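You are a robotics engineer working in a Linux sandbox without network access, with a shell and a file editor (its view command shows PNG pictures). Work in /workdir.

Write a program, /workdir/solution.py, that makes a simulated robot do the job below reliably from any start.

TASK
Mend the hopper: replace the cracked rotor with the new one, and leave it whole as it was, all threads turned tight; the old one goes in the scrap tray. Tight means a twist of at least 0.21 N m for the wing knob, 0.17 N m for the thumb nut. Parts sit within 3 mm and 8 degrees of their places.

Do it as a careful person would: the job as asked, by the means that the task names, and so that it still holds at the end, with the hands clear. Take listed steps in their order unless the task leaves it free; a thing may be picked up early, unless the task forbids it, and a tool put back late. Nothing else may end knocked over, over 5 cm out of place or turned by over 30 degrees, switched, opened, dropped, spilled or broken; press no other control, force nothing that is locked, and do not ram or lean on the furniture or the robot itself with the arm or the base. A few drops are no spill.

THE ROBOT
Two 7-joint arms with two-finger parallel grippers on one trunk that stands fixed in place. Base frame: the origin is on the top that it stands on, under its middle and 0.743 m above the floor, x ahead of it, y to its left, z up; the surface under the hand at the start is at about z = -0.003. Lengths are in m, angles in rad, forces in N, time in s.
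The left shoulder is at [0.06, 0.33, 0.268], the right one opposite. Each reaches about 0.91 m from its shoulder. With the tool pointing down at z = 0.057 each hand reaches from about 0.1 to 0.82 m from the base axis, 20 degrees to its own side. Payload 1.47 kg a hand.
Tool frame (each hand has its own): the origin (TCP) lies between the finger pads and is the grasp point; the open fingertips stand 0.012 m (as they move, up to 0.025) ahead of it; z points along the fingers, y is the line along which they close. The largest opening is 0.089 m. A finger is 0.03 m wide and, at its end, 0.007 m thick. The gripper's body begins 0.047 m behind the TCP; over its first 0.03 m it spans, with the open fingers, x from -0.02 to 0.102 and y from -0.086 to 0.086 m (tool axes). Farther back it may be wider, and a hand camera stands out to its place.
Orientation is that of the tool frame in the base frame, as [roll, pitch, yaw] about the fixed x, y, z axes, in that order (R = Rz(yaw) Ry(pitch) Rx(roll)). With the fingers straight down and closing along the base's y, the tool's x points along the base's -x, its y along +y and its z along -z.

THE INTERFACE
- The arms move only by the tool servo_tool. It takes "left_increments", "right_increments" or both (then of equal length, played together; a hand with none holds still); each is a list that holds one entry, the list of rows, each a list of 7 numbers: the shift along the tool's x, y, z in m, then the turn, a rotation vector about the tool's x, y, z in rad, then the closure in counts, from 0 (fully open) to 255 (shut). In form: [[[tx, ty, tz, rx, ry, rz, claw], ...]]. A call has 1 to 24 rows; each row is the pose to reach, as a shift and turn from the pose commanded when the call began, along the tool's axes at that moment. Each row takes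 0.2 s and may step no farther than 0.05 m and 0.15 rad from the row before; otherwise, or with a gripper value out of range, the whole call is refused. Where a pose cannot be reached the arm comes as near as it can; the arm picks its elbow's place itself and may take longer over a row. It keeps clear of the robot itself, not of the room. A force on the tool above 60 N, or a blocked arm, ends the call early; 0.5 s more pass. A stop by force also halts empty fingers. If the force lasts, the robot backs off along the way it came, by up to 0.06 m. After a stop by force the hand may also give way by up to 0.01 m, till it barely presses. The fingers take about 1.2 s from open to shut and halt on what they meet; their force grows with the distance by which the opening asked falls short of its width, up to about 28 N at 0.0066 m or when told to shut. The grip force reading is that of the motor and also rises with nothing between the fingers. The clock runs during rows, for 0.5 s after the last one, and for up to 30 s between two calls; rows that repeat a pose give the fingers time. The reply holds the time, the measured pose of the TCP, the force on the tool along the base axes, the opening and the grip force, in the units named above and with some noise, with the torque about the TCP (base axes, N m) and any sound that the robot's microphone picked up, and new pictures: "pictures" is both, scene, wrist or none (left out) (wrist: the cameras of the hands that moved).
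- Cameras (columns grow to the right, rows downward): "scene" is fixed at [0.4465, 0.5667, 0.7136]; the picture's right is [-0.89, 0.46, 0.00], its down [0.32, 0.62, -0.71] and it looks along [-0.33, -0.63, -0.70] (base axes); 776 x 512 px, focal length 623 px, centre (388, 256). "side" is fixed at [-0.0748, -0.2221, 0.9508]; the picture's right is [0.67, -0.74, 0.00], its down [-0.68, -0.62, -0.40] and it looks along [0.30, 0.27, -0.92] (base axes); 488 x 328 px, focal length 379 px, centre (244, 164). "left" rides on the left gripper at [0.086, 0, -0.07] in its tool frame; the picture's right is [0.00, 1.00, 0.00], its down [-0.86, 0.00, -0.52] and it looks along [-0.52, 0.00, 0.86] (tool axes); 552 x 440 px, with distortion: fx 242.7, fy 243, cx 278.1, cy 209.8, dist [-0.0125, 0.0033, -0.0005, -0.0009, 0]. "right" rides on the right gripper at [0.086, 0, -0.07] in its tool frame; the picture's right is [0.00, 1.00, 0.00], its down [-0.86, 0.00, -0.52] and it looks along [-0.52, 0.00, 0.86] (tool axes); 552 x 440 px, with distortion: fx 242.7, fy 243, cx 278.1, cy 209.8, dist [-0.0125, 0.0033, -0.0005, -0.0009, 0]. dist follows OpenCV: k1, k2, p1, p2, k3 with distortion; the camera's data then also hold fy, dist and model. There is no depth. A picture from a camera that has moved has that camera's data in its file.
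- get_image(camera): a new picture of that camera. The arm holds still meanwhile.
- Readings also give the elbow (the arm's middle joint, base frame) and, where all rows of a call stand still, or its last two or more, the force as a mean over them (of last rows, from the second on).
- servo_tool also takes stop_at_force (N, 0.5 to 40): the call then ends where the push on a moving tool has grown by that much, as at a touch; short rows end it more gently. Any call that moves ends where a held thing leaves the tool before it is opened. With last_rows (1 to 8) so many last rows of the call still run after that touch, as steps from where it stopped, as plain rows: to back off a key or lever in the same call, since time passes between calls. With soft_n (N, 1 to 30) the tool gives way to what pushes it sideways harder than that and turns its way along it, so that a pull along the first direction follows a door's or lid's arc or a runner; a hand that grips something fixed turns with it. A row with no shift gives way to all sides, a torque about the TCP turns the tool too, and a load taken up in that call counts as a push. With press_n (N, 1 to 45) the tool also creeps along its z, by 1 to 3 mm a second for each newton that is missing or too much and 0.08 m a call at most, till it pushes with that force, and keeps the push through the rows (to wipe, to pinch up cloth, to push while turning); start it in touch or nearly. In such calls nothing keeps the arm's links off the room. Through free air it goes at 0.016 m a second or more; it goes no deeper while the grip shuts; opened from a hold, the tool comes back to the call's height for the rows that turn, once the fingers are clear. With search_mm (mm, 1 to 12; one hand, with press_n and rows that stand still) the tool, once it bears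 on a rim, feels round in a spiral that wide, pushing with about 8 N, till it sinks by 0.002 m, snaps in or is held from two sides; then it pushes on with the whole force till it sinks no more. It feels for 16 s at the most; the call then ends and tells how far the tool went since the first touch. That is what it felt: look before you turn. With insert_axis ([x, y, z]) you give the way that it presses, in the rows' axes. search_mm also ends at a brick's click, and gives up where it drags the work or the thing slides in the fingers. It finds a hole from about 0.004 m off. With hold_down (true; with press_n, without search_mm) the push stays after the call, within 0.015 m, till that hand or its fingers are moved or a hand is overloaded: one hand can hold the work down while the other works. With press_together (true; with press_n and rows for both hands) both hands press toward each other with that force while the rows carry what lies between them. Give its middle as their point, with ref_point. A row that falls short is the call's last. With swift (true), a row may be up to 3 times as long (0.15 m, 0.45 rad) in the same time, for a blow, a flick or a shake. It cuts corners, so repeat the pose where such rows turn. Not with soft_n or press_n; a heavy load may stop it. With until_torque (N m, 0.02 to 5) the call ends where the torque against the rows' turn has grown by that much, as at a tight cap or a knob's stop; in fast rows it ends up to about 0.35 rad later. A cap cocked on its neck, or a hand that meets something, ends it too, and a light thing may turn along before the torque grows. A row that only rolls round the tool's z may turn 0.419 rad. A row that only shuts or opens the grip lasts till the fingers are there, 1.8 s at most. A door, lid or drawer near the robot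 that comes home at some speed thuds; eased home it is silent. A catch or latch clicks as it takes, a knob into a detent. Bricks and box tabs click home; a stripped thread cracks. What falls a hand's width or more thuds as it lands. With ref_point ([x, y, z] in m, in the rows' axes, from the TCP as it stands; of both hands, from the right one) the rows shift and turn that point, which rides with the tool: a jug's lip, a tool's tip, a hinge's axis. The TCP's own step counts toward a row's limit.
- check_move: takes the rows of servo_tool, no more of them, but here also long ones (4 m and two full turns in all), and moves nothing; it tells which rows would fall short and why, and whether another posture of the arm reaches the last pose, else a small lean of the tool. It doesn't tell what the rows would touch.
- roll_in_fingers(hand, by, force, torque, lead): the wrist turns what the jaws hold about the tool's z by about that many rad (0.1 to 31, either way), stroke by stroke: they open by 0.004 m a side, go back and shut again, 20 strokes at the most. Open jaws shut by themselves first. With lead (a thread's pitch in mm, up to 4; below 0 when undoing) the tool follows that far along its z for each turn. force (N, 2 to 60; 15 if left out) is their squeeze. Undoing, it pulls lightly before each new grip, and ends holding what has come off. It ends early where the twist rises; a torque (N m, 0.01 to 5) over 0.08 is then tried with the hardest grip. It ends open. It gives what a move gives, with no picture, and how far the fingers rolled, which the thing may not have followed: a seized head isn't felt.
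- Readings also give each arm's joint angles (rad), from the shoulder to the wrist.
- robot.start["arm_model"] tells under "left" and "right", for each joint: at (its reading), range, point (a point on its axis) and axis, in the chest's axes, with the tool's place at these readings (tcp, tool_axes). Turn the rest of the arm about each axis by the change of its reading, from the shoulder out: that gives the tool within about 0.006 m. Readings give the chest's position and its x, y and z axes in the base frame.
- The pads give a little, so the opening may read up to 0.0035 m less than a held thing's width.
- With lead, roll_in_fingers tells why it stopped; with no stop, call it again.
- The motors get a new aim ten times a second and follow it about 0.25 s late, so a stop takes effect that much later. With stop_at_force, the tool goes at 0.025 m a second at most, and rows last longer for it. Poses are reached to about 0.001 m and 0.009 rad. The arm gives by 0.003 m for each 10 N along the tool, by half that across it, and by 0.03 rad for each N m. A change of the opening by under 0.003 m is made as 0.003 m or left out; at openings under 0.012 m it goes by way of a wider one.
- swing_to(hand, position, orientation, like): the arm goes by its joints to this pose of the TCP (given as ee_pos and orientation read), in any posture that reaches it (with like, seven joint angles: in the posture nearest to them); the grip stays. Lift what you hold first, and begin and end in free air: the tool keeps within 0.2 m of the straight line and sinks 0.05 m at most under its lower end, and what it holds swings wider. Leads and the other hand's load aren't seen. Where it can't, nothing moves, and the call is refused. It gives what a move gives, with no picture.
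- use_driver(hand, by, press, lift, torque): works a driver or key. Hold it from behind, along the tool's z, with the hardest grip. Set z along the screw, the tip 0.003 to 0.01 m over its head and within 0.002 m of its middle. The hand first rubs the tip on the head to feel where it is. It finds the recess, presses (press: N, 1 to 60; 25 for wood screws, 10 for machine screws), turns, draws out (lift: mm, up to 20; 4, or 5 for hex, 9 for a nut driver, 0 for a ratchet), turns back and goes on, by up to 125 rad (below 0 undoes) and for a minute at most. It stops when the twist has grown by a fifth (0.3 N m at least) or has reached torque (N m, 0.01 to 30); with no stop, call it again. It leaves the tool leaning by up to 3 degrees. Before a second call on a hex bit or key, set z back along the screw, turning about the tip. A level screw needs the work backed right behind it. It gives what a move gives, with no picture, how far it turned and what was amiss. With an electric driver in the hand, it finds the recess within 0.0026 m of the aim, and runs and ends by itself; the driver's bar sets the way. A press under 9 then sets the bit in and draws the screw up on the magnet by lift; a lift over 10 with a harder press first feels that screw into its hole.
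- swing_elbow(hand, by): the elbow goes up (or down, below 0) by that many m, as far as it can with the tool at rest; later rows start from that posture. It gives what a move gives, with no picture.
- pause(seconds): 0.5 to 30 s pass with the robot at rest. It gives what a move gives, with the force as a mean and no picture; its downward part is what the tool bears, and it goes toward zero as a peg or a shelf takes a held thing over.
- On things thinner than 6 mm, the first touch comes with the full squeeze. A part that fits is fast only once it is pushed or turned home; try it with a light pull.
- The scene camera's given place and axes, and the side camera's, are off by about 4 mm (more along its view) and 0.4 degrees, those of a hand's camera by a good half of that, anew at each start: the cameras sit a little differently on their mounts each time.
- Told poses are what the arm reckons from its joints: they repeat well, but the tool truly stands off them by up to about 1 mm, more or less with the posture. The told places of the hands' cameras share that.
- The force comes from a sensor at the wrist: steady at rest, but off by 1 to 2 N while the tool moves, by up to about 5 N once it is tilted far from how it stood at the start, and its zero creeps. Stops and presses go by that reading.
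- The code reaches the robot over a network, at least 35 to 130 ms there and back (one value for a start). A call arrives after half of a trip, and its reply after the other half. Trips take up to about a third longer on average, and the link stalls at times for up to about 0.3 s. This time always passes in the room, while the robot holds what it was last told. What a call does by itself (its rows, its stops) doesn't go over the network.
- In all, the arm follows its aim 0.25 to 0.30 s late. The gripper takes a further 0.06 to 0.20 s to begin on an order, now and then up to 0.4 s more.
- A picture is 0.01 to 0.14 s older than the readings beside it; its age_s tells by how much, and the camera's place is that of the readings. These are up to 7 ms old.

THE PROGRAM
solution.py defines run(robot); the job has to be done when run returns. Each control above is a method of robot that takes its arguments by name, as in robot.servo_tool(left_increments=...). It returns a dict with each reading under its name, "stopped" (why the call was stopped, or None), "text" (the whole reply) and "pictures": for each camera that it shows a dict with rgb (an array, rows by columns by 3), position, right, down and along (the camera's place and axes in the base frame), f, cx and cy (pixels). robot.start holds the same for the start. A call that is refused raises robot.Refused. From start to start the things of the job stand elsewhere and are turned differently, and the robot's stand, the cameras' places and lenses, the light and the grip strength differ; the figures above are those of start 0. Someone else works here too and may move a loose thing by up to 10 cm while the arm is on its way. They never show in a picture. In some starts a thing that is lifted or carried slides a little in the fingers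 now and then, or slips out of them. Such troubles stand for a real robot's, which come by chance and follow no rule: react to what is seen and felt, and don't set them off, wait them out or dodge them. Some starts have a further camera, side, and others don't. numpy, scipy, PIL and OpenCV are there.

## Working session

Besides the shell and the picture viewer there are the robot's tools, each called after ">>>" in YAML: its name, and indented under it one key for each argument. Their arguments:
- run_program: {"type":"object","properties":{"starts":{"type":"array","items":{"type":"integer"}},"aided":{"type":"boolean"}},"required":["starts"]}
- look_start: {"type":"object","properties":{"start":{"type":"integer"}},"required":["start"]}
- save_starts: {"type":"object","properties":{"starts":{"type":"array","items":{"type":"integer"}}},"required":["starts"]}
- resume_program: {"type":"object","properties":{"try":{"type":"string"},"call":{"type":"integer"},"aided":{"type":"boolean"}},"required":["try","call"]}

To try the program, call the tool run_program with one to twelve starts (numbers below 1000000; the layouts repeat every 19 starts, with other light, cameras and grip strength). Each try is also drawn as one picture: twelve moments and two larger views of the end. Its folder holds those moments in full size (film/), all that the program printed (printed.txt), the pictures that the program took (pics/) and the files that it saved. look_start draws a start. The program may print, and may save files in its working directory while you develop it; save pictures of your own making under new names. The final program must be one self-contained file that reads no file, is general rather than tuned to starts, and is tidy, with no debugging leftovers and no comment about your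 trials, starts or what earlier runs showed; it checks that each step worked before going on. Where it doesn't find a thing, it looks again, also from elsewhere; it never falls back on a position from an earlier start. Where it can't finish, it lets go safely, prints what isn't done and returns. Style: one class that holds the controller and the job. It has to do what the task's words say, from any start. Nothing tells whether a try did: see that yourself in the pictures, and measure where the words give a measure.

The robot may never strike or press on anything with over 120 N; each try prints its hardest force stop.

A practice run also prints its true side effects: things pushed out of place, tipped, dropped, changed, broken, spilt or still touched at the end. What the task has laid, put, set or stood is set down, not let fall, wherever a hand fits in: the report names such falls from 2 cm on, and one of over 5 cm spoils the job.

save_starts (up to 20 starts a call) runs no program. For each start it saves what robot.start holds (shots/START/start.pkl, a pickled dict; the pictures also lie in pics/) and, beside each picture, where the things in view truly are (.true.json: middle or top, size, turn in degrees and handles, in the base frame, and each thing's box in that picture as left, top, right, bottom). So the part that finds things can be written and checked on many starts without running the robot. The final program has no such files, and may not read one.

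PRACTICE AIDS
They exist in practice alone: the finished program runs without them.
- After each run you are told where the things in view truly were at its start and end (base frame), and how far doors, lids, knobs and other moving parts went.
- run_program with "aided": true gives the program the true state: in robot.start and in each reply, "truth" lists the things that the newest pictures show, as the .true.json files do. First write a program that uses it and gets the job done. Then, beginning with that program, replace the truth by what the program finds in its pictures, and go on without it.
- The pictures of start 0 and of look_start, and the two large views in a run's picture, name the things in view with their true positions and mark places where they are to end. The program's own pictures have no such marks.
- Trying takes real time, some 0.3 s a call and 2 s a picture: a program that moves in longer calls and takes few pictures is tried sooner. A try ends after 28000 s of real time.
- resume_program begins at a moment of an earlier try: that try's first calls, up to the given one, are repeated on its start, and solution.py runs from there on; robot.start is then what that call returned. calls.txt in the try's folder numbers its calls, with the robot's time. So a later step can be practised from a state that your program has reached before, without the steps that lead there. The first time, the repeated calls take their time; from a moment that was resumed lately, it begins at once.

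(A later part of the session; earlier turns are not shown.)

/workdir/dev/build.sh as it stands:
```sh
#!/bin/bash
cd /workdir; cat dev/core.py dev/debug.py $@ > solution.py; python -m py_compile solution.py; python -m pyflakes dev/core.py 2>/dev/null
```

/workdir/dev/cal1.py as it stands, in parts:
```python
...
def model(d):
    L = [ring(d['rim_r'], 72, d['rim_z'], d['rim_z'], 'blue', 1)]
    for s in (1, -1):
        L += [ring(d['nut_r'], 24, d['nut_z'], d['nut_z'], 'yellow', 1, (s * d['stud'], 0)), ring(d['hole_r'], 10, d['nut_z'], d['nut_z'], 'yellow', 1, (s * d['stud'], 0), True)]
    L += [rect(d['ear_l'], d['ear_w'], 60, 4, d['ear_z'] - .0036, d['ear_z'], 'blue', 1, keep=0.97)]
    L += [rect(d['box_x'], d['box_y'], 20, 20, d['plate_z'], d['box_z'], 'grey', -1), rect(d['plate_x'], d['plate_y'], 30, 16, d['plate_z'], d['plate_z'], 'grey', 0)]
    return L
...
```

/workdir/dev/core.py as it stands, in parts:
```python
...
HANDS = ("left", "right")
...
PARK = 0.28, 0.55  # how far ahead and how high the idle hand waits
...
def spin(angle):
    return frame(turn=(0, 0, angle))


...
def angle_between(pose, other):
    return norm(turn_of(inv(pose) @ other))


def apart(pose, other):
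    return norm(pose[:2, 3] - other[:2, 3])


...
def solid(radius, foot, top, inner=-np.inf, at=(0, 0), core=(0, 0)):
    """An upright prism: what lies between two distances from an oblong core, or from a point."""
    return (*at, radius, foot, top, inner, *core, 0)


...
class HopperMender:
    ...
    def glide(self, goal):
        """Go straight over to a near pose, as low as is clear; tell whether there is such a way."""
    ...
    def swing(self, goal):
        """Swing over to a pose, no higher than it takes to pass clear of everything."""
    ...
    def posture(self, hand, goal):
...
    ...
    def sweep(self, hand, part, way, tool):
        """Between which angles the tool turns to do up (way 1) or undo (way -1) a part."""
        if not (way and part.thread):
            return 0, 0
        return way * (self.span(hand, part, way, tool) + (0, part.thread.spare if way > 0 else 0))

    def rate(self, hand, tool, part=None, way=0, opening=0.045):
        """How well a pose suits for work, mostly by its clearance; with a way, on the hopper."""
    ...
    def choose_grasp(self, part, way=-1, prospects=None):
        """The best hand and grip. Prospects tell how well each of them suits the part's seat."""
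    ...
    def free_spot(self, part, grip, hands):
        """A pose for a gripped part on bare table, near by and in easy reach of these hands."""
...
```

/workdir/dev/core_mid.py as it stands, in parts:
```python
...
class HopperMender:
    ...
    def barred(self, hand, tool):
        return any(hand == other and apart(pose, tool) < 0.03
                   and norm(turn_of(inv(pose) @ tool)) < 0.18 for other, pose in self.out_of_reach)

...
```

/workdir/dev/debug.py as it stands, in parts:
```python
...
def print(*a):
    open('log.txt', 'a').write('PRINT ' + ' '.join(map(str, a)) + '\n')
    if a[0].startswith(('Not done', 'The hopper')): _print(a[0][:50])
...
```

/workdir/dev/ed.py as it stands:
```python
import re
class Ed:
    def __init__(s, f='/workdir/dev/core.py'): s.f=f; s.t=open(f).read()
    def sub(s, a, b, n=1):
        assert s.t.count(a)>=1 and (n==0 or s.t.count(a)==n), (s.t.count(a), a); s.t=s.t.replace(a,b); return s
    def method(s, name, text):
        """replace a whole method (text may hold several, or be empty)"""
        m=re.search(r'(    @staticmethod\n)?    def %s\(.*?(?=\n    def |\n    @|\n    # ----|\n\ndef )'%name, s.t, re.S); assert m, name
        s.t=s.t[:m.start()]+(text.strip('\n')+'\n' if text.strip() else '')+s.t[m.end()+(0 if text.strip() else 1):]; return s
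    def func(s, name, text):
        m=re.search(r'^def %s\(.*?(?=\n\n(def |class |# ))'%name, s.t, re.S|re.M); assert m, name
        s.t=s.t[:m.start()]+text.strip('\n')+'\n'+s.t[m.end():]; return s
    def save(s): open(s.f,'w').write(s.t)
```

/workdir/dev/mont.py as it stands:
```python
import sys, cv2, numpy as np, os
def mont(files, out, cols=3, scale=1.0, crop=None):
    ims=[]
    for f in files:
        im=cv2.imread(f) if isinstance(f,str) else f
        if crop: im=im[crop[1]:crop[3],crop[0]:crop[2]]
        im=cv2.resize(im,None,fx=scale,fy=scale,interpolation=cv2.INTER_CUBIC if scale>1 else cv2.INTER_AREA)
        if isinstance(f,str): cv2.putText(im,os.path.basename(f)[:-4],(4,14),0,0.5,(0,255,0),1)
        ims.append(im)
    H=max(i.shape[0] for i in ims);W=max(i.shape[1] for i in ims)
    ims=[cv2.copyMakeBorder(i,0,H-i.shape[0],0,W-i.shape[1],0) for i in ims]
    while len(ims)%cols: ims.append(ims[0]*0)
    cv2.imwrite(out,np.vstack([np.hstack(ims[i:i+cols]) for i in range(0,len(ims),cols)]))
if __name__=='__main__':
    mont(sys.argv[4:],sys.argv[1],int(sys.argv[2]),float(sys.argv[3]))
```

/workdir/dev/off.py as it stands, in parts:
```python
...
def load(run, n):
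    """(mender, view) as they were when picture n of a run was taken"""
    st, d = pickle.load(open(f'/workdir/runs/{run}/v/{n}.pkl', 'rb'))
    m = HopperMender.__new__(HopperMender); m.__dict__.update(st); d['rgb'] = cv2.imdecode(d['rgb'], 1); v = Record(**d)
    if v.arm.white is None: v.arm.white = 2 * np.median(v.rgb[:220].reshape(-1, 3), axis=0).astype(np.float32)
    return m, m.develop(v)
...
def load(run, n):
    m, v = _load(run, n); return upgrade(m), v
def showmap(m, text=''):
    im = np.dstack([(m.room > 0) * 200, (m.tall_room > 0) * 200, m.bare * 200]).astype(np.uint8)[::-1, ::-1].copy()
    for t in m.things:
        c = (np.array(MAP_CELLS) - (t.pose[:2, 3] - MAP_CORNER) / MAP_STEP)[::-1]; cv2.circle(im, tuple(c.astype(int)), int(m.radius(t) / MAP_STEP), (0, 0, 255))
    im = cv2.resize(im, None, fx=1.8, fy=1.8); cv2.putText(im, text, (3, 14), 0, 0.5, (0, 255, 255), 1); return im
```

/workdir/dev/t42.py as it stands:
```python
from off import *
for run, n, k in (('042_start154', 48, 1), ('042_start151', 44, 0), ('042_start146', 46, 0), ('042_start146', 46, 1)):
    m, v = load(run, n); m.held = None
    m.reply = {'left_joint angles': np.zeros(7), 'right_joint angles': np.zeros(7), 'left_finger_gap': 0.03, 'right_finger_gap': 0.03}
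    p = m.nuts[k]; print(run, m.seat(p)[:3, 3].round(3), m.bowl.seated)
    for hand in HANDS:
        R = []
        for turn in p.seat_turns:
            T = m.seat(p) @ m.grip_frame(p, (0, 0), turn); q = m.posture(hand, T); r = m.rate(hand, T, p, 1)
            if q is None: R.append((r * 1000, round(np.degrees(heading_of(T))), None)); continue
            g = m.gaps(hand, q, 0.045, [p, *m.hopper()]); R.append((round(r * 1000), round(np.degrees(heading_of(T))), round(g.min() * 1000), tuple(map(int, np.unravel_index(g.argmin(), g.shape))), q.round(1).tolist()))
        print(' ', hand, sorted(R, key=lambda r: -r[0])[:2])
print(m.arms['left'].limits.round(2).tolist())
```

View /workdir/dev/a.png

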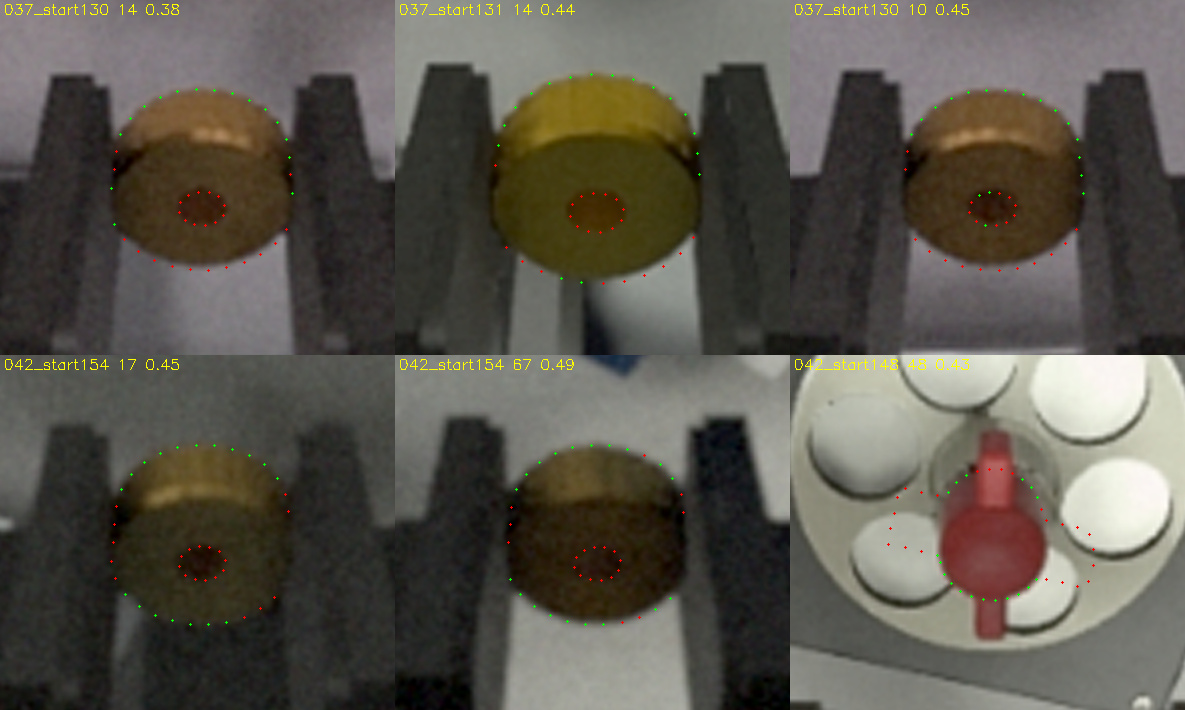

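```bash
cd /workdir; grep -n "barred\|tuck\|out_of_reach" dev/core.py | cut -c1-140; cat > dev/x44.py <<'E'
from ed import Ed
e = Ed()
e.sub("slid = quality < 0.35 or", "slid = quality < 0.3 or")
# parking posture
e.sub('''WALL = -0.48''', '''TUCK = 0.22  # the roll of the upper arm that brings a drawn-back elbow over to the left
WALL = -0.48''')
e.sub('''                      axes=np.array(model["axis"]) @ chest[:3, :3].T, tuck=0.22 * (hand == "right"),
''', '''                      axes=np.array(model["axis"]) @ chest[:3, :3].T,
''')
e.sub('''        """Joint angles that reach a pose, or None. The elbow is up, and tucked in by the wall."""
''', '''        """Joint angles that reach a pose with the elbow up, or None.

        The right elbow is tucked away from the wall, and a waiting left one from the right arm.
        """
''')
e.sub('''        bearing, tuck = np.arctan2(y, x), np.interp(np.hypot(x, y), (0.3, 0.45), (arm.tuck, 0))
''', '''        bearing, tucked = np.arctan2(y, x), hand == "right" or goal[2, 3] > PARK[1] - 0.03
        tuck = tucked * np.interp(np.hypot(x, y), (0.3, 0.45), (TUCK, 0))
''')
e.sub('''            if not self.glide(goal):
                self.swing(goal)''', '''            if goal[2, 3] >= PARK[1] or not self.glide(goal):
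                self.swing(goal)''')
e.sub('''                     solid(0.07, 0.3, 2, at=(x, y)), solid(0.05, 0.22, 2, at=(x + 0.04, y + 0.075))]
''', '''                     solid(0.07, 0.3, 2, at=(x, y)),
                     *(solid(0.06, 0.1, 2, at=(x + 0.04 * n, y + 0.075 * n)) for n in (1, -1))]
''')
# failures count against a pose, but do not bar it for good
e.sub("        if angles is None or self.barred(hand, tool):\n", "        if angles is None:\n")
e.sub('''        return (score - 0.018 * (hand != "left") - 0.008 * blinded - 0.3 * stretch
                - 0.0005 * turning - 0.03 * cramp - 0.008 * wound)
''', '''        failures = max(self.failures(hand, tool @ spin(angle)) for angle in (0, sweep[0]))
        return (score - 0.018 * (hand != "left") - 0.008 * blinded - 0.3 * stretch
                - 0.0005 * turning - 0.03 * cramp - 0.008 * wound - 0.04 * np.sqrt(failures))
''')
e.method('barred', '''
    def failures(self, hand, tool):
        """How often the hand has failed to get to such a pose."""
        return sum(hand == other and apart(pose, tool) < 0.03
                   and angle_between(pose, tool) < 0.18 for other, pose in self.out_of_reach)
''')
e.sub('''                score = min(self.rate(self.hand, pose @ grip), 2 * room - 0.02)
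''', '''                score = min(2 * room - 0.02, *(self.rate(hand, pose @ grip) for hand in hands))
''')
e.save()
E
dev/py x44.py; dev/py t42.py | cut -c1-170; cat > dev/t44.py <<'E'
from off import *
for n in (61, 67, 71, 75):
    m, v = load('042_start151', n - 1); k = m.nuts[0]; m.held, m.grip = k, inv(k.pose) @ v.tool
    m.reply = {'left_joint angles': m.posture('left', v.tool), 'right_joint angles': np.zeros(7), 'left_finger_gap': 0.026}
    t = time.time(); p = m.free_spot(k, m.grip, {'left', 'right'}); a = k.pose[:2, 3].round(3); k.pose = p; m.held = None
    plan = m.choose_grasp(k, prospects={('left', 0): -1, ('right', 0): 0.012})
    print(n, f'{time.time() - t:.1f}', a, p[:2, 3].round(3), [round(m.rate(h, p @ m.grip, k), 3) for h in HANDS], round(plan.score, 3), [(h, q[:3, 3].round(2).tolist()) for h, q in m.out_of_reach])
cv2.imwrite('/workdir/dev/a.png', showmap(m))
E
dev/py t44.py
```

```text
271:        self.out_of_reach, self.surveys = [], 0
420:                    self.out_of_reach.append((self.hand, goal))
465:            self.out_of_reach.append((self.hand, pose @ self.grip))
767:            self.out_of_reach.append((self.hand, goal))
784:            self.out_of_reach.append((self.hand, goal))
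793:            self.out_of_reach.pop()
801:        lagging, tucked = abs(ends[0][2] - self.read("joint angles")[2]), ends[0][2] + ends[1][2]
802:        if lagging > 0.7 or apart(start, goal) > (0.04 if tucked else 0.3):
866:            self.out_of_reach.append((self.hand, goal))
878:                      axes=np.array(model["axis"]) @ chest[:3, :3].T, tuck=0.22 * (hand == "right"),
891:        """Joint angles that reach a pose, or None. The elbow is up, and tucked in by the wall."""
894:        bearing, tuck = np.arctan2(y, x), np.interp(np.hypot(x, y), (0.3, 0.45), (arm.tuck, 0))
895:        angles = np.array([bearing - tuck, 0, tuck, 2.2, 0, 1, bearing - heading_of(goal) + np.pi])
991:        if angles is None or self.barred(hand, tool):
1074:    def barred(self, hand, tool):
1076:                   and angle_between(pose, tool) < 0.18 for other, pose in self.out_of_reach)
1102:        for _, failed in self.out_of_reach:
042_start154 [0.157 0.181 0.049] True
  left [(-1000, -47, None), (-1000, 133, None)]
  right [(3, 133, 50, (30, 2), [1.4, 0.4, 0.0, 2.0, -0.0, 0.7, 2.2]), (3, 141, 50, (30, 2), [1.4, 0.4, 0.0, 2.0, -0.0, 0.7, 2.1])]
042_start151 [0.194 0.196 0.065] True
  left [(-1000, 81, None), (-1000, -99, None)]
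  right [(12, -99, 57, (27, 8), [1.3, 0.4, 0.0, 1.9, -0.0, 0.8, -0.1]), (12, -108, 59, (19, 10), [1.3, 0.4, 0.0, 1.9, -0.0, 0.8, 0.1])]
042_start146 [0.177 0.016 0.051] True
  left [(19, 83, 20, (18, 1), [1.2, -0.2, -0.0, 2.7, -0.0, 0.6, -0.5]), (18, 92, 19, (18, 1), [1.2, -0.2, -0.0, 2.7, -0.0, 0.6, -0.3])]
  right [(-5, 100, 18, (18, 1), [1.1, -0.1, 0.1, 2.6, 0.0, 0.6, 2.6]), (-7, -97, 20, (19, 1), [1.1, -0.1, 0.1, 2.6, 0.0, 0.6, -0.2])]
042_start146 [0.171 0.212 0.051] True
  left [(-1000, -88, None), (-1000, 92, None)]
  right [(-1, -114, 33, (19, 10), [1.4, 0.5, 0.0, 1.9, -0.0, 0.8, 0.2]), (-5, 109, 44, (18, 10), [1.4, 0.5, 0.0, 1.9, -0.0, 0.8, 2.6])]
[[-3.05, 3.05], [-2.02, 2.06], [-3.05, 3.05], [-0.05, 3.16], [-3.05, 3.05], [-1.66, 3.11], [-3.05, 3.05]]
61 2.0 [0.403 0.365] [ 0.26 -0.08] [np.float64(0.015), np.float64(-0.002)] 0.001 []
67 1.9 [0.371 0.275] [ 0.26 -0.08] [np.float64(0.017), np.float64(-0.001)] 0.001 []
71 2.6 [0.32 0.28] [ 0.26 -0.08] [np.float64(0.018), np.float64(0.0)] 0.001 [('right', [0.32, 0.28, 0.1])]
75 2.1 [0.401 0.279] [ 0.26 -0.08] [np.float64(0.016), np.float64(-0.002)] 0.001 [('right', [0.32, 0.28, 0.1])]
```

View /workdir/dev/a.png

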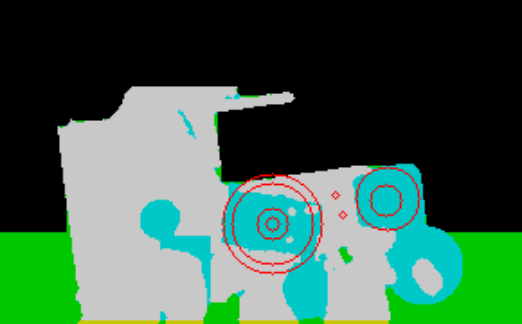

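```bash
cd /workdir; dev/build.sh; awk 'length>100' dev/core.py
```

```text
(no output)
```

>>> run_program:
  starts: [148,151,154,157,158,159,160,161,162,163,164,165]
  aided: true

```text
start 148: the program ran to its end; ended at 1336 s after 623 calls; force stops 0; side effects: none; picture: runs/044_start148/film.png
truly, at the start (base frame, m): hopper base middle [0.242, 0.071, 0.041], turned -169.0 degrees; rotor middle [0.192, 0.329, 0.012], turned -25.0 degrees; hopper bowl middle [0.242, 0.071, 0.086], turned -169.0 degrees; wing knob middle [0.242, 0.071, 0.084], turned -169.0 degrees; thumb nut middle [0.337, 0.089, 0.061], turned -169.0 degrees; thumb nut middle [0.147, 0.052, 0.061], turned -169.0 degrees; cracked rotor middle [0.242, 0.071, 0.062], turned -169.0 degrees; scrap tray top [0.204, -0.185, 0.004], turned -96.0 degrees; leaflet middle [0.514, 0.048, 0.126], turned -88.0 degrees; scrap tray middle [0.204, -0.185, 0.011], turned -96.0 degrees; insulating tape middle [0.508, -0.398, 0.009], turned -96.0 degrees; oil can middle [0.631, 0.565, 0.09], turned -76.0 degrees
truly, at the end (base frame, m): hopper base middle [0.242, 0.076, 0.041], turned -169.0 degrees; rotor middle [0.242, 0.075, 0.062], turned 11.0 degrees; hopper bowl middle [0.242, 0.076, 0.086], turned -169.0 degrees; wing knob middle [0.242, 0.076, 0.084], turned 115.0 degrees; thumb nut middle [0.337, 0.094, 0.061], turned -84.0 degrees; thumb nut middle [0.147, 0.057, 0.061], turned -122.0 degrees; cracked rotor middle [0.204, -0.185, 0.016], turned -126.0 degrees; scrap tray top [0.204, -0.185, 0.004], turned -96.0 degrees
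The hopper is mended.

start 151: the program ran to its end; ended at 1415 s after 788 calls; force stops 3, the hardest at 146 N; side effects: none; picture: runs/044_start151/film.png
truly, at the start (base frame, m): hopper base middle [0.177, 0.091, 0.045], turned -99.0 degrees; rotor middle [0.191, 0.404, 0.013], turned -84.0 degrees; hopper bowl middle [0.177, 0.091, 0.094], turned -99.0 degrees; wing knob middle [0.177, 0.091, 0.092], turned -99.0 degrees; thumb nut middle [0.194, 0.195, 0.067], turned -99.0 degrees; thumb nut middle [0.16, -0.014, 0.067], turned -99.0 degrees; cracked rotor middle [0.177, 0.091, 0.068], turned -99.0 degrees; scrap tray top [0.246, -0.226, 0.004], turned -83.0 degrees; leaflet middle [0.415, 0.024, 0.137], turned -82.0 degrees; scrap tray middle [0.246, -0.226, 0.011], turned -83.0 degrees; insulating tape middle [0.59, -0.367, 0.01], turned -83.0 degrees; oil can middle [0.495, 0.599, 0.092], turned -63.0 degrees
truly, at the end (base frame, m): hopper base middle [0.177, 0.091, 0.045], turned -99.0 degrees; rotor middle [0.177, 0.091, 0.068], turned -160.0 degrees; hopper bowl middle [0.176, 0.092, 0.094], turned -99.0 degrees; wing knob middle [0.177, 0.091, 0.092], turned -6.0 degrees; thumb nut middle [0.28, 0.281, 0.008], turned 75.0 degrees; thumb nut middle [0.2, -0.103, 0.008], turned -25.0 degrees; cracked rotor middle [0.246, -0.226, 0.017], turned -24.0 degrees; scrap tray top [0.246, -0.226, 0.004], turned -83.0 degrees
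Not done: fit the thumb nut; fit the thumb nut; se

start 154: the program ran to its end; ended at 1544 s after 715 calls; force stops 0; side effects: none; picture: runs/044_start154/film.png
truly, at the start (base frame, m): hopper base middle [0.221, 0.111, 0.031], turned -47.0 degrees; rotor middle [0.263, 0.337, 0.002], turned -115.0 degrees; hopper bowl middle [0.221, 0.111, 0.075], turned -47.0 degrees; wing knob middle [0.221, 0.111, 0.073], turned -47.0 degrees; thumb nut middle [0.157, 0.18, 0.051], turned -47.0 degrees; thumb nut middle [0.286, 0.042, 0.051], turned -47.0 degrees; cracked rotor middle [0.221, 0.111, 0.051], turned -47.0 degrees; scrap tray top [0.313, -0.144, -0.005], turned -84.0 degrees; scrap tray middle [0.313, -0.144, 0.002], turned -84.0 degrees; leaflet middle [0.557, 0.119, 0.118], turned -95.0 degrees; insulating tape middle [0.655, -0.288, 0.001], turned -84.0 degrees
truly, at the end (base frame, m): hopper base middle [0.221, 0.111, 0.031], turned -47.0 degrees; rotor middle [0.221, 0.111, 0.051], turned -167.0 degrees; hopper bowl middle [0.221, 0.111, 0.075], turned -47.0 degrees; wing knob middle [0.221, 0.111, 0.073], turned 140.0 degrees; thumb nut middle [0.157, 0.18, 0.051], turned -16.0 degrees; thumb nut middle [0.286, 0.042, 0.051], turned 43.0 degrees; cracked rotor middle [0.313, -0.145, 0.006], turned 6.0 degrees; scrap tray top [0.313, -0.144, -0.005], turned -84.0 degrees
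The hopper is mended.

start 157: the program ran to its end; ended at 1741 s after 769 calls; force stops 0; side effects: none; picture: runs/044_start157/film.png
truly, at the start (base frame, m): hopper base middle [0.247, 0.118, 0.044], turned -61.0 degrees; rotor middle [0.201, 0.422, 0.011], turned -170.0 degrees; hopper bowl middle [0.247, 0.118, 0.093], turned -61.0 degrees; wing knob middle [0.247, 0.118, 0.091], turned -61.0 degrees; thumb nut middle [0.195, 0.212, 0.066], turned -61.0 degrees; thumb nut middle [0.3, 0.025, 0.066], turned -61.0 degrees; cracked rotor middle [0.247, 0.118, 0.066], turned -61.0 degrees; scrap tray top [0.304, -0.167, 0.002], turned -90.0 degrees; leaflet middle [0.554, 0.247, 0.137], turned -76.0 degrees; scrap tray middle [0.304, -0.167, 0.009], turned -90.0 degrees; oil can middle [0.643, 0.626, 0.092], turned -70.0 degrees
truly, at the end (base frame, m): hopper base middle [0.247, 0.118, 0.044], turned -61.0 degrees; rotor middle [0.247, 0.118, 0.066], turned 63.0 degrees; hopper bowl middle [0.247, 0.118, 0.093], turned -61.0 degrees; wing knob middle [0.247, 0.118, 0.091], turned 16.0 degrees; thumb nut middle [0.195, 0.212, 0.066], turned -19.0 degrees; thumb nut middle [0.299, 0.025, 0.066], turned 50.0 degrees; cracked rotor middle [0.305, -0.168, 0.015], turned -94.0 degrees; scrap tray top [0.304, -0.167, 0.002], turned -90.0 degrees
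The hopper is mended.

start 158: the program ran to its end; ended at 1559 s after 719 calls; force stops 0; side effects: none; picture: runs/044_start158/film.png
truly, at the start (base frame, m): hopper base middle [0.241, -0.004, 0.036], turned -44.0 degrees; rotor middle [0.313, 0.232, 0.004], turned -169.0 degrees; hopper bowl middle [0.241, -0.004, 0.084], turned -44.0 degrees; wing knob middle [0.241, -0.004, 0.081], turned -44.0 degrees; thumb nut middle [0.168, 0.069, 0.057], turned -44.0 degrees; thumb nut middle [0.315, -0.076, 0.057], turned -44.0 degrees; cracked rotor middle [0.241, -0.004, 0.058], turned -44.0 degrees; scrap tray top [0.325, -0.227, -0.004], turned -90.0 degrees; leaflet middle [0.56, 0.177, 0.134], turned -108.0 degrees; scrap tray middle [0.325, -0.227, 0.003], turned -90.0 degrees; insulating tape middle [0.65, -0.407, 0.001], turned -90.0 degrees
truly, at the end (base frame, m): hopper base middle [0.241, -0.003, 0.036], turned -45.0 degrees; rotor middle [0.241, -0.003, 0.058], turned 135.0 degrees; hopper bowl middle [0.242, -0.003, 0.084], turned -45.0 degrees; wing knob middle [0.241, -0.003, 0.081], turned 112.0 degrees; thumb nut middle [0.168, 0.07, 0.057], turned -3.0 degrees; thumb nut middle [0.315, -0.076, 0.057], turned -116.0 degrees; cracked rotor middle [0.324, -0.229, 0.008], turned -60.0 degrees; scrap tray top [0.325, -0.227, -0.004], turned -90.0 degrees
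The hopper is mended.

start 159: the program ran to its end; ended at 1634 s after 761 calls; force stops 0; side effects: none; picture: runs/044_start159/film.png
truly, at the start (base frame, m): hopper base middle [0.33, 0.131, 0.037], turned -96.0 degrees; rotor middle [0.178, 0.371, 0.004], turned -68.0 degrees; hopper bowl middle [0.33, 0.131, 0.086], turned -96.0 degrees; wing knob middle [0.33, 0.131, 0.083], turned -96.0 degrees; thumb nut middle [0.342, 0.237, 0.058], turned -96.0 degrees; thumb nut middle [0.318, 0.026, 0.058], turned -96.0 degrees; cracked rotor middle [0.33, 0.131, 0.059], turned -96.0 degrees; scrap tray top [0.341, -0.181, -0.004], turned -83.0 degrees; leaflet middle [0.564, 0.2, 0.123], turned -76.0 degrees; scrap tray middle [0.341, -0.181, 0.003], turned -83.0 degrees; oil can middle [0.589, 0.645, 0.086], turned -63.0 degrees
truly, at the end (base frame, m): hopper base middle [0.33, 0.132, 0.037], turned -96.0 degrees; rotor middle [0.33, 0.131, 0.059], turned -157.0 degrees; hopper bowl middle [0.33, 0.131, 0.085], turned -97.0 degrees; wing knob middle [0.33, 0.132, 0.083], turned 47.0 degrees; thumb nut middle [0.342, 0.237, 0.058], turned 5.0 degrees; thumb nut middle [0.318, 0.026, 0.058], turned -86.0 degrees; cracked rotor middle [0.339, -0.182, 0.008], turned -143.0 degrees; scrap tray top [0.341, -0.181, -0.004], turned -83.0 degrees
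The hopper is mended.

start 160: the program ran to its end; ended at 1598 s after 731 calls; force stops 0; side effects: none; picture: runs/044_start160/film.png
truly, at the start (base frame, m): hopper base middle [0.242, -0.015, 0.037], turned -109.0 degrees; rotor middle [0.039, 0.212, 0.006], turned -92.0 degrees; hopper bowl middle [0.242, -0.015, 0.084], turned -109.0 degrees; wing knob middle [0.242, -0.015, 0.082], turned -109.0 degrees; thumb nut middle [0.274, 0.081, 0.058], turned -109.0 degrees; thumb nut middle [0.209, -0.112, 0.058], turned -109.0 degrees; cracked rotor middle [0.242, -0.015, 0.059], turned -109.0 degrees; scrap tray top [0.216, -0.271, -0.003], turned -88.0 degrees; leaflet middle [0.506, 0.031, 0.129], turned -88.0 degrees; scrap tray middle [0.216, -0.271, 0.004], turned -88.0 degrees; insulating tape middle [0.546, -0.442, 0.003], turned -88.0 degrees
truly, at the end (base frame, m): hopper base middle [0.239, -0.013, 0.037], turned -108.0 degrees; rotor middle [0.239, -0.013, 0.059], turned -169.0 degrees; hopper bowl middle [0.24, -0.014, 0.084], turned -108.0 degrees; wing knob middle [0.239, -0.013, 0.082], turned -115.0 degrees; thumb nut middle [0.271, 0.083, 0.058], turned -26.0 degrees; thumb nut middle [0.207, -0.11, 0.058], turned -47.0 degrees; cracked rotor middle [0.216, -0.271, 0.01], turned -118.0 degrees; scrap tray top [0.216, -0.272, -0.003], turned -88.0 degrees
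The hopper is mended.

start 161: the program ran to its end; ended at 1909 s after 816 calls; force stops 0; side effects: none; picture: runs/044_start161/film.png
truly, at the start (base frame, m): hopper base middle [0.178, 0.117, 0.041], turned -106.0 degrees; rotor middle [0.298, 0.368, 0.01], turned 105.0 degrees; hopper bowl middle [0.178, 0.117, 0.088], turned -106.0 degrees; wing knob middle [0.178, 0.117, 0.086], turned -106.0 degrees; thumb nut middle [0.206, 0.215, 0.062], turned -106.0 degrees; thumb nut middle [0.149, 0.019, 0.062], turned -106.0 degrees; cracked rotor middle [0.178, 0.117, 0.063], turned -106.0 degrees; scrap tray top [0.243, -0.182, 0.002], turned -93.0 degrees; leaflet middle [0.557, -0.027, 0.14], turned -95.0 degrees; oil can middle [0.627, 0.591, 0.096], turned -73.0 degrees; scrap tray middle [0.243, -0.182, 0.009], turned -93.0 degrees
truly, at the end (base frame, m): hopper base middle [0.177, 0.117, 0.041], turned -106.0 degrees; rotor middle [0.177, 0.117, 0.063], turned 14.0 degrees; hopper bowl middle [0.178, 0.117, 0.088], turned -106.0 degrees; wing knob middle [0.177, 0.117, 0.086], turned -39.0 degrees; thumb nut middle [0.206, 0.215, 0.062], turned -99.0 degrees; thumb nut middle [0.149, 0.019, 0.062], turned -106.0 degrees; cracked rotor middle [0.243, -0.182, 0.014], turned -93.0 degrees; scrap tray top [0.243, -0.182, 0.002], turned -93.0 degrees
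The hopper is mended.

start 162: the program ran to its end; ended at 1976 s after 1025 calls; force stops 0; side effects: none; picture: runs/044_start162/film.png
truly, at the start (base frame, m): hopper base middle [0.326, 0.049, 0.034], turned -93.0 degrees; rotor middle [0.257, 0.395, 0.004], turned -150.0 degrees; hopper bowl middle [0.326, 0.049, 0.078], turned -93.0 degrees; wing knob middle [0.326, 0.049, 0.076], turned -93.0 degrees; thumb nut middle [0.332, 0.145, 0.053], turned -93.0 degrees; thumb nut middle [0.321, -0.046, 0.053], turned -93.0 degrees; cracked rotor middle [0.326, 0.049, 0.054], turned -93.0 degrees; scrap tray top [0.277, -0.202, -0.003], turned -95.0 degrees; leaflet middle [0.539, -0.031, 0.134], turned -98.0 degrees; scrap tray middle [0.277, -0.202, 0.004], turned -95.0 degrees
truly, at the end (base frame, m): hopper base middle [0.325, 0.051, 0.034], turned -93.0 degrees; rotor middle [0.324, 0.051, 0.054], turned 147.0 degrees; hopper bowl middle [0.325, 0.05, 0.078], turned -94.0 degrees; wing knob middle [0.325, 0.051, 0.076], turned -1.0 degrees; thumb nut middle [0.33, 0.146, 0.053], turned 15.0 degrees; thumb nut middle [0.319, -0.045, 0.053], turned -33.0 degrees; cracked rotor middle [0.277, -0.202, 0.008], turned -36.0 degrees; scrap tray top [0.278, -0.202, -0.003], turned -95.0 degrees
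The hopper is mended.

start 163: the program ran to its end; ended at 1652 s after 749 calls; force stops 0; side effects: none; picture: runs/044_start163/film.png
truly, at the start (base frame, m): hopper base middle [0.246, 0.14, 0.04], turned -136.0 degrees; rotor middle [0.279, 0.401, 0.011], turned 18.0 degrees; hopper bowl middle [0.246, 0.14, 0.085], turned -136.0 degrees; wing knob middle [0.246, 0.14, 0.083], turned -136.0 degrees; thumb nut middle [0.316, 0.207, 0.06], turned -136.0 degrees; thumb nut middle [0.176, 0.073, 0.06], turned -136.0 degrees; cracked rotor middle [0.246, 0.14, 0.061], turned -136.0 degrees; scrap tray top [0.279, -0.233, 0.003], turned -86.0 degrees; leaflet middle [0.523, 0.123, 0.122], turned -98.0 degrees; scrap tray middle [0.279, -0.233, 0.009], turned -86.0 degrees; oil can middle [0.571, 0.578, 0.088], turned -66.0 degrees
truly, at the end (base frame, m): hopper base middle [0.243, 0.142, 0.04], turned -137.0 degrees; rotor middle [0.243, 0.142, 0.061], turned -77.0 degrees; hopper bowl middle [0.244, 0.142, 0.085], turned -136.0 degrees; wing knob middle [0.243, 0.142, 0.083], turned -115.0 degrees; thumb nut middle [0.314, 0.209, 0.06], turned -33.0 degrees; thumb nut middle [0.173, 0.076, 0.06], turned -56.0 degrees; cracked rotor middle [0.281, -0.234, 0.014], turned -91.0 degrees; scrap tray top [0.279, -0.233, 0.003], turned -86.0 degrees
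The hopper is mended.

start 164: the program ran to its end; ended at 1282 s after 622 calls; force stops 0; side effects: none; picture: runs/044_start164/film.png
truly, at the start (base frame, m): hopper base middle [0.311, 0.119, 0.036], turned -100.0 degrees; rotor middle [0.234, 0.341, 0.006], turned -130.0 degrees; hopper bowl middle [0.311, 0.119, 0.08], turned -100.0 degrees; wing knob middle [0.311, 0.119, 0.078], turned -100.0 degrees; thumb nut middle [0.328, 0.214, 0.056], turned -100.0 degrees; thumb nut middle [0.294, 0.024, 0.056], turned -100.0 degrees; cracked rotor middle [0.311, 0.119, 0.056], turned -100.0 degrees; scrap tray top [0.218, -0.217, -0.002], turned -92.0 degrees; leaflet middle [0.522, 0.119, 0.132], turned -88.0 degrees; scrap tray middle [0.218, -0.217, 0.005], turned -92.0 degrees
truly, at the end (base frame, m): hopper base middle [0.313, 0.12, 0.036], turned -100.0 degrees; rotor middle [0.313, 0.119, 0.056], turned -160.0 degrees; hopper bowl middle [0.314, 0.119, 0.08], turned -100.0 degrees; wing knob middle [0.313, 0.12, 0.078], turned -56.0 degrees; thumb nut middle [0.331, 0.215, 0.056], turned -70.0 degrees; thumb nut middle [0.296, 0.025, 0.056], turned 81.0 degrees; cracked rotor middle [0.217, -0.218, 0.01], turned -153.0 degrees; scrap tray top [0.218, -0.217, -0.002], turned -92.0 degrees
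The hopper is mended.

start 165: the program ran to its end; ended at 1880 s after 878 calls; force stops 0; side effects: none; picture: runs/044_start165/film.png
truly, at the start (base frame, m): hopper base middle [0.176, 0.113, 0.032], turned -87.0 degrees; rotor middle [0.392, 0.295, 0.002], turned -165.0 degrees; hopper bowl middle [0.176, 0.113, 0.078], turned -87.0 degrees; wing knob middle [0.176, 0.113, 0.075], turned -87.0 degrees; thumb nut middle [0.171, 0.211, 0.053], turned -87.0 degrees; thumb nut middle [0.181, 0.015, 0.053], turned -87.0 degrees; cracked rotor middle [0.176, 0.113, 0.053], turned -87.0 degrees; scrap tray top [0.305, -0.143, -0.005], turned -87.0 degrees; leaflet middle [0.587, 0.109, 0.127], turned -88.0 degrees; oil can middle [0.604, 0.666, 0.086], turned -67.0 degrees; scrap tray middle [0.305, -0.143, 0.002], turned -87.0 degrees; insulating tape middle [0.64, -0.304, 0.001], turned 93.0 degrees
truly, at the end (base frame, m): hopper base middle [0.173, 0.113, 0.032], turned -88.0 degrees; rotor middle [0.173, 0.113, 0.053], turned 152.0 degrees; hopper bowl middle [0.174, 0.113, 0.078], turned -88.0 degrees; wing knob middle [0.173, 0.113, 0.075], turned -23.0 degrees; thumb nut middle [0.169, 0.21, 0.053], turned -32.0 degrees; thumb nut middle [0.177, 0.015, 0.053], turned 25.0 degrees; cracked rotor middle [0.305, -0.144, 0.007], turned -87.0 degrees; scrap tray top [0.305, -0.144, -0.005], turned -87.0 degrees
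The hopper is mended.
```

```bash
cd /workdir; dev/py sm.py 044 1 | cut -c1-330
```

```text
148: new rotor has moved
    low 19.0 -0.8 13.0 -0.9 -0.7 | tw (28) 29 27 27 27 39 / (7) 13 22 25 21 33 / (10) 17 18 29 28 35
151: v17 thumb nut [0.1,2.2,-1.4] 0.3 0/0 [-1.5,0.0,0.0] q0.88/0.88/1; bowl has moved; arm does not get there this way x3; arm was stopped on its way; #607  ['right hand out of reach,approached as far as the arm can:; #607  swing_to refused: it found no way there; nothing moved; #609  ['right hand out of reach,approached as far 
    low -0.1 1.1 -0.1 | tw (7) 17 16 16 17 52
154: 
    low 0.2 0.1 0.9 3.8 0.2 0.5 | tw (24) 15 13 10 18 40 / (5) 13 25 25 33 28 / (11) 6 7 14 23 26
157: v21 bowl [0.2,-0.8,-0.7] 0.7 1/1 [-0.7,0.7,5.9] q0.16/0.92/256
    low -0.7 0.9 2.0 4.8 1.8 0.7 | tw (13) 19 18 21 21 39 / (6) 7 23 29 27 33 / (5) 14 26 25 27 32
158: v18 bowl [0.4,0.9,0.4] -0.6 1/1 [0.8,-1.4,9.9] q0.08/0.95/256
    low -0.0 0.1 0.6 2.7 2.2 2.9 2.7 2.7 2.5 2.6 2.6 2.5 -1.1 3.1 0.1 | tw (14) 32 31 32 25 29 / (7) 20 23 30 28 36 / (9) 17 23 26 31 31
159: v31 new rotor [-0.1,-0.5,-0.4] 0.2 1/1 [2.1,0.3,2.9] q0.19/0.74/256
    low 20.9 0.2 0.7 3.8 0.9 2.8 0.0 | tw (26) 30 32 31 32 42 / (9) 12 14 23 26 36 / (9) 16 21 21 21 33
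160: v43 bowl [-0.5,0.2,-0.3] -0.3 1/1 [-0.3,0.2,4.6] q0.13/0.89/256
    low 20.0 0.2 -0.2 0.7 1.8 | tw (23) 35 23 31 31 25 / (5) 2 8 24 33 36 / (8) 25 20 25 26 27
161: 
    low 19.7 1.3 -0.0 0.9 1.2 | tw (12) 31 31 30 26 28 / (10) 15 8 21 28 27 / (8) 20 27 24 24 21
162: #294 : thud']; wing knob slipped out of fingers; #389  swing_to refused: it found no way there; nothing moved; #394 : thud']; wing knob slipped out of fingers x2; arm was stopped on its way; #491 PRINT Letting go: the wing knob slipped out of the fingers; wing knob is not between fingers; thumb nut may not be tight yet
    low -0.3 0.2 0.3 0.2 2.6 0.3 | tw (32) 32 32 29 32 47 / (8) 16 21 22 24 23 / (14) 15 23 26 20 17 / (5) 6 9 16 28 24
163: 
    low 19.3 0.6 -0.1 3.1 3.6 0.6 2.2 2.9 2.9 3.6 0.5 | tw (22) 20 22 23 22 58 / (8) 19 14 21 21 31 / (7) 17 27 31 23 37
164: v32 new rotor [2.0,0.0,0.2] -0.7 0/1 [0.2,0.3,0.0] q0.68/0.79/56
    low 0.3 -1.6 1.6 -0.7 3.4 2.7 3.2 3.3 3.1 3.1 -1.4 | tw (20) 31 29 27 26 26 / (6) 19 27 25 33 36 / (4) 27 31 27 41
165: thumb nut does not come away
    low 0.2 0.8 0.3 3.0 1.4 3.3 3.6 1.2 3.5 3.6 0.8 | tw (30) 18 17 16 29 55 / (11) 19 19 11 12 23 / (6) 6 22 18 32 37
```

```bash
cd /workdir; awk '/== fit the thumb nut/{f=1} f' runs/044_start151/log.txt | grep -v "set_gap\|settle\|touch_down\|release" | head -75 | cut -c1-250
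```

```text
== fit the thumb nut (call 505)
 plan thumb nut right score 3 head -134 lean 0
  #506 1032s swing l [279.5,330.3,550.1] y180 F[0.7,-0.1,0.0] Tz-0.01 g23.9/0.0 q-0.2/0.2  
  #508 1036s swing r [197.3,282.7,198.7] y-135 F[-0.7,-0.1,-0.2] Tz-0.02 g43.7/0.1 q0.0/0.6  
  #509 1038s swing r [200.2,282.2,97.3] y-134 F[-0.3,-0.1,0.0] Tz-0.03 g43.7/0.0 q0.0/0.6  
 v45 locate thumb nut err [-0.4,0.5,-1.0] 0.5d tilt 0/0 moved 0.3 q[0.95]
  !! check right hand would fall short: row 1, 2, 3, 4, 5, 6 (row 1: the arm would meet the robot's body; short by 0.016 m and 0.0 rad; no clear posture reaches the last pose from here; it does with the tool turned by [0.175, 0.192, 0.0] rad about th
!! TROUBLE the arm does not get there this way
PRINT Trying to fit the thumb nut: the arm does not get there this way
  #515 1044s withdraw r [200.1,281.7,189.8] y-134 F[-0.3,-0.5,-0.4] Tz-0.04 g43.7/0.0 q0.1/0.6  
  #518 1046s withdraw r [200.1,281.7,189.6] y-134 F[-0.4,-0.4,-0.3] Tz-0.04 g43.7/0.1 q0.1/0.6  
 plan thumb nut right score 2 head -120 lean 0
  #521 1048s glide r [198.6,282.5,189.6] y-119 F[-0.5,-0.3,-0.3] Tz-0.04 g43.7/0.1 q0.1/0.3  
  #522 1049s glide r [198.2,282.4,96.6] y-119 F[-0.3,-0.2,-0.4] Tz-0.04 g43.7/0.0 q0.1/0.3  
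 v46 locate thumb nut err [-0.3,0.3,-1.0] -0.4d tilt 0/0 moved 0.3 q[0.98]
  !! check right hand would fall short: row 1, 2, 3, 4, 5, 6 (row 1: the arm would meet the robot's body; short by 0.023 m and 0.0 rad; no clear posture reaches the last pose from here; it does with the tool turned by [0.122, 0.227, 0.0] rad about th
!! TROUBLE the arm does not get there this way
PRINT Trying to fit the thumb nut: the arm does not get there this way
  #528 1056s withdraw r [198.7,283.3,189.6] y-119 F[-0.5,-0.4,-0.6] Tz-0.04 g43.7/0.0 q0.1/0.3  
  #531 1058s withdraw r [198.8,283.3,189.3] y-119 F[-0.4,-0.2,-0.4] Tz-0.04 g43.7/0.1 q0.1/0.3  
 plan thumb nut right score 2 head -104 lean 0
  #534 1060s glide r [198.2,282.3,188.9] y-105 F[-0.5,0.0,-0.3] Tz-0.04 g43.7/0.2 q0.1/0.1  
  #535 1061s glide r [199.6,282.8,97.4] y-105 F[-0.4,-0.4,-0.4] Tz-0.04 g43.7/0.0 q0.1/0.1  
 v47 locate thumb nut err [-0.3,0.2,-1.0] -0.0d tilt 0/0 moved 0.1 q[1.0]
  !! check right hand would fall short: row 1, 2, 3, 4, 5, 6 (row 1: the arm would meet the robot's body; short by 0.022 m and 0.0 rad; no clear posture reaches the last pose from here; it does with the tool turned by [0.07, 0.262, 0.0] rad about the
!! TROUBLE the arm does not get there this way
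PRINT Trying to fit the thumb nut: the arm does not get there this way
  #541 1068s withdraw r [199.7,282.0,190.3] y-105 F[-0.5,-0.2,-0.5] Tz-0.04 g43.7/0.1 q0.1/0.1  
  #544 1069s withdraw r [200.2,281.8,189.4] y-105 F[-0.5,-0.3,-0.5] Tz-0.04 g43.7/0.1 q0.1/0.1  
 plan thumb nut right score 0 head -149 lean 0
 plan thumb nut left score 13 head 46 lean 26
  #545 1071s swing r [200.0,281.6,198.7] y-105 F[-0.5,-0.3,-0.6] Tz-0.04 g43.7/0.1 q0.1/0.1  
  #546 1074s swing r [279.6,-330.4,549.8] y180 F[-0.4,-0.1,-0.5] Tz-0.04 g43.7/0.1 q0.2/-0.2  
  #548 1079s swing l [225.5,309.6,149.2] y46 F[1.0,-0.4,-0.1] Tz-0.07 g44.1/0.1 q-0.0/-2.6  
  #549 1080s swing l [225.0,310.9,91.5] y46 F[0.5,-0.2,-0.2] Tz-0.04 g44.1/0.1 q-0.1/-2.7  
 v48 locate thumb nut err [-0.9,-0.2,-1.0] 0.0d tilt 0/0 moved 0.8 q[0.91]
  #553 1084s reach_for l [215.3,297.8,59.7] y46 F[1.0,0.0,-0.4] Tz-0.06 g44.1/0.0 q-0.0/-2.7  
  #554 1086s reach_for l [203.9,288.1,28.5] y46 F[0.5,-0.1,-0.3] Tz-0.04 g44.1/0.0 q-0.0/-2.7  
 v49 locate thumb nut err [-0.9,-0.1,-1.0] -0.2d tilt 0/0 moved 0.2 q[0.89]
  #559 1091s take l [213.4,298.7,60.5] y46 F[1.0,0.0,-1.0] Tz-0.05 g25.2/27.8 q-0.0/-2.7  
  #560 1095s swing l [213.0,298.3,299.0] y46 F[0.4,-0.5,-1.0] Tz-0.06 g25.2/28.2 q-0.0/-2.5  
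  #561 1101s swing l [253.9,-86.4,299.1] y-135 F[0.3,-0.2,-0.4] Tz0.02 g25.2/28.0 q0.1/2.2  
  #562 1104s swing l [253.6,-85.4,78.5] y-135 F[0.2,0.0,-0.1] Tz0.01 g25.2/27.8 q0.0/2.4  
 v50 held thumb nut err [-0.8,0.6,-0.3] 0.5d tilt 0/0 slid [-0.4, -0.5, -0.2] q0.9/0.9/1
 v51 locate thumb nut err [-1.2,0.8,-1.0] -0.5d tilt 0/0 moved 0.3 q[1.0]
 plan thumb nut right score 1 head -119 lean 0
  #571 1115s swing l [254.5,-85.8,224.4] y-135 F[0.2,0.1,-0.5] Tz0.0 g43.3/0.0 q0.0/2.2  
  #572 1118s swing l [279.7,330.5,550.4] y180 F[0.8,-0.1,-0.3] Tz-0.01 g43.3/0.0 q-0.2/0.2  
  #574 1122s swing r [259.4,-79.9,473.7] y-119 F[-0.5,-0.6,-0.6] Tz-0.03 g43.7/0.0 q0.2/-0.3  
  #575 1126s swing r [259.5,-81.0,96.8] y-120 F[-0.3,-0.3,-0.2] Tz-0.04 g43.7/0.1 q0.3/-0.3  
 v52 locate thumb nut err [-0.2,0.6,-1.0] 0.0d tilt 0/0 moved 1.1 q[1.0]
  #579 1129s reach_for r [260.2,-80.2,61.5] y-119 F[-0.5,-0.2,-0.2] Tz-0.02 g43.7/0.1 q0.3/-0.2  
  #580 1131s reach_for r [261.8,-80.5,26.7] y-119 F[-0.3,-0.2,-0.3] Tz-0.03 g43.7/0.1 q0.3/-0.2  
 v53 locate thumb nut err [0.0,0.6,-1.0] 0.3d tilt 0/0 moved 0.2 q[0.95]
  #588 1139s take r [260.4,-79.6,58.4] y-119 F[-0.4,-0.3,-0.7] Tz-0.03 g26.0/27.7 q0.3/-0.2  
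  #589 1140s swing r [260.2,-80.7,149.7] y-119 F[-0.4,0.0,-0.9] Tz-0.04 g26.0/28.0 q0.3/-0.3  
  #590 1142s swing r [209.0,166.5,158.2] y-80 F[-1.1,-0.2,0.6] Tz-0.04 g26.0/27.8 q0.1/-0.4 stopped: the force on the tool passed its limit at 85 N (the readings are from after the stop) 
!! TROUBLE the arm was stopped on its way
PRINT Trying to fit the thumb nut: the arm was stopped on its way
  #592 1144s withdraw r [210.1,165.4,189.5] y-80 F[-0.4,-0.1,-0.8] Tz-0.04 g26.0/27.9 q0.1/-0.4  
  #594 1147s glide r [280.2,280.5,190.3] y-90 F[-0.3,-0.2,-0.3] Tz-0.03 g26.0/28.1 q0.0/-0.3  
  #595 1149s glide r [280.1,280.2,76.6] y-90 F[-0.4,0.0,-0.4] Tz-0.03 g26.0/27.8 q0.0/-0.3  
 v54 held thumb nut err [-0.1,0.3,-1.0] 0.1d tilt 0/0 slid [-0.3, -0.1, -0.0] q0.79/0.79/1
 v55 locate thumb nut err [-0.2,0.4,-1.0] -0.0d tilt 0/0 moved 0.4 q[0.93]
  #606 1163s withdraw r [279.9,280.2,189.3] y-90 F[-0.3,-0.2,-0.4] Tz-0.04 g43.7/0.3 q0.0/-0.3  
 plan thumb nut right score 0 head -90 lean 0
 plan thumb nut left score 26 head -90 lean 0
  #607 1164s swing r [280.3,280.1,244.2] y-90 F[-0.4,-0.2,-0.6] Tz-0.03 g43.7/0.0 q0.1/-0.3  !! ['right hand out of reach,approached as far as the arm can: row 2 (row 2: the arm would meet the other arm; short by 0.005 m and 0.0 rad)']
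  !! swing_to refused: it found no way there; nothing moved
  #609 1165s travel r [280.4,280.1,244.0] y-90 F[-0.4,-0.3,-0.4] Tz-0.04 g43.7/0.0 q0.1/-0.3  !! ['right hand out of reach,approached as far as the arm can: row 1 (row 1: the arm would meet the other arm; short by 0.005 m and 0.0 rad)']
  #610 1166s travel r [280.3,280.1,244.0] y-90 F[-0.5,-0.2,-0.4] Tz-0.04 g43.7/0.2 q0.1/-0.3  !! ['right hand out of reach,approached as far as the arm can: row 1 (row 1: the arm would meet the other arm; short by 0.005 m and 0.017 rad)']
  !! swing_to refused: it found no way there; nothing moved
!! TROUBLE it found no way there; nothing moved
PRINT Trying to fit the thumb nut: it found no way there; nothing moved
  #614 1168s withdraw r [280.3,280.1,244.0] y-90 F[-0.4,-0.2,-0.4] Tz-0.04 g43.7/0.1 q0.1/-0.3  
```

```bash
cd /workdir; grep -B2 "passed its limit" runs/044_start151/log.txt | tail -8 | cut -c1-200; grep -B2 -A1 "arm was stopped" runs/044_start162/log.txt | head -4 | cut -c1-200; grep -l "passed its limit\|blocked" runs/0[234]*/log.txt; ls runs/044_start151/film
```

```text
--
  #700 1297s take r [261.0,-79.1,59.1] y-116 F[-0.4,-0.1,-1.1] Tz-0.05 g25.6/27.5 q0.3/-0.3  
  #701 1299s swing r [260.5,-79.9,149.4] y-116 F[-0.3,-0.3,-1.2] Tz-0.05 g25.6/27.7 q0.3/-0.3  
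  #702 1301s swing r [210.8,164.5,158.3] y-80 F[-0.6,-0.2,0.3] Tz-0.05 g25.6/27.7 q0.1/-0.4 stopped: the force on the tool passed its limit at 85 N (the readings are from after the stop) 
--
  #766 1386s take r [268.4,-83.7,59.5] y-103 F[-0.2,-0.1,-1.2] Tz-0.04 g25.6/28.2 q0.2/-0.5  
  #767 1388s swing r [267.8,-83.9,149.1] y-103 F[-0.3,-0.1,-1.1] Tz-0.05 g25.6/27.3 q0.2/-0.6  
  #768 1389s swing r [215.3,161.3,157.9] y-79 F[-0.2,-1.3,0.6] Tz-0.01 g25.2/27.8 q0.1/-0.5 stopped: the force on the tool passed its limit at 146 N (the readings are from after the stop) 
  #487 932s take l [498.8,535.2,53.3] y-115 F[0.1,0.5,-0.5] Tz-0.03 g38.9/27.0 q-0.1/1.2  
  #489 935s glide l [498.9,535.2,71.0] y-115 F[0.5,0.9,-0.8] Tz0.0 g19.6/1.3 q-0.0/1.2 SR 1: the held thing left the tool 
!! TROUBLE the arm was stopped on its way
PRINT Trying to take off the wing knob: the arm was stopped on its way
runs/027_start18/log.txt
runs/028_start18/log.txt
runs/029_start100/log.txt
runs/029_start108/log.txt
runs/044_start151/log.txt
00_0s.png
01_49s.png
02_87s.png
03_166s.png
04_231s.png
05_363s.png
06_504s.png
07_729s.png
08_853s.png
09_1056s.png
10_1237s.png
11_1415s.png
```

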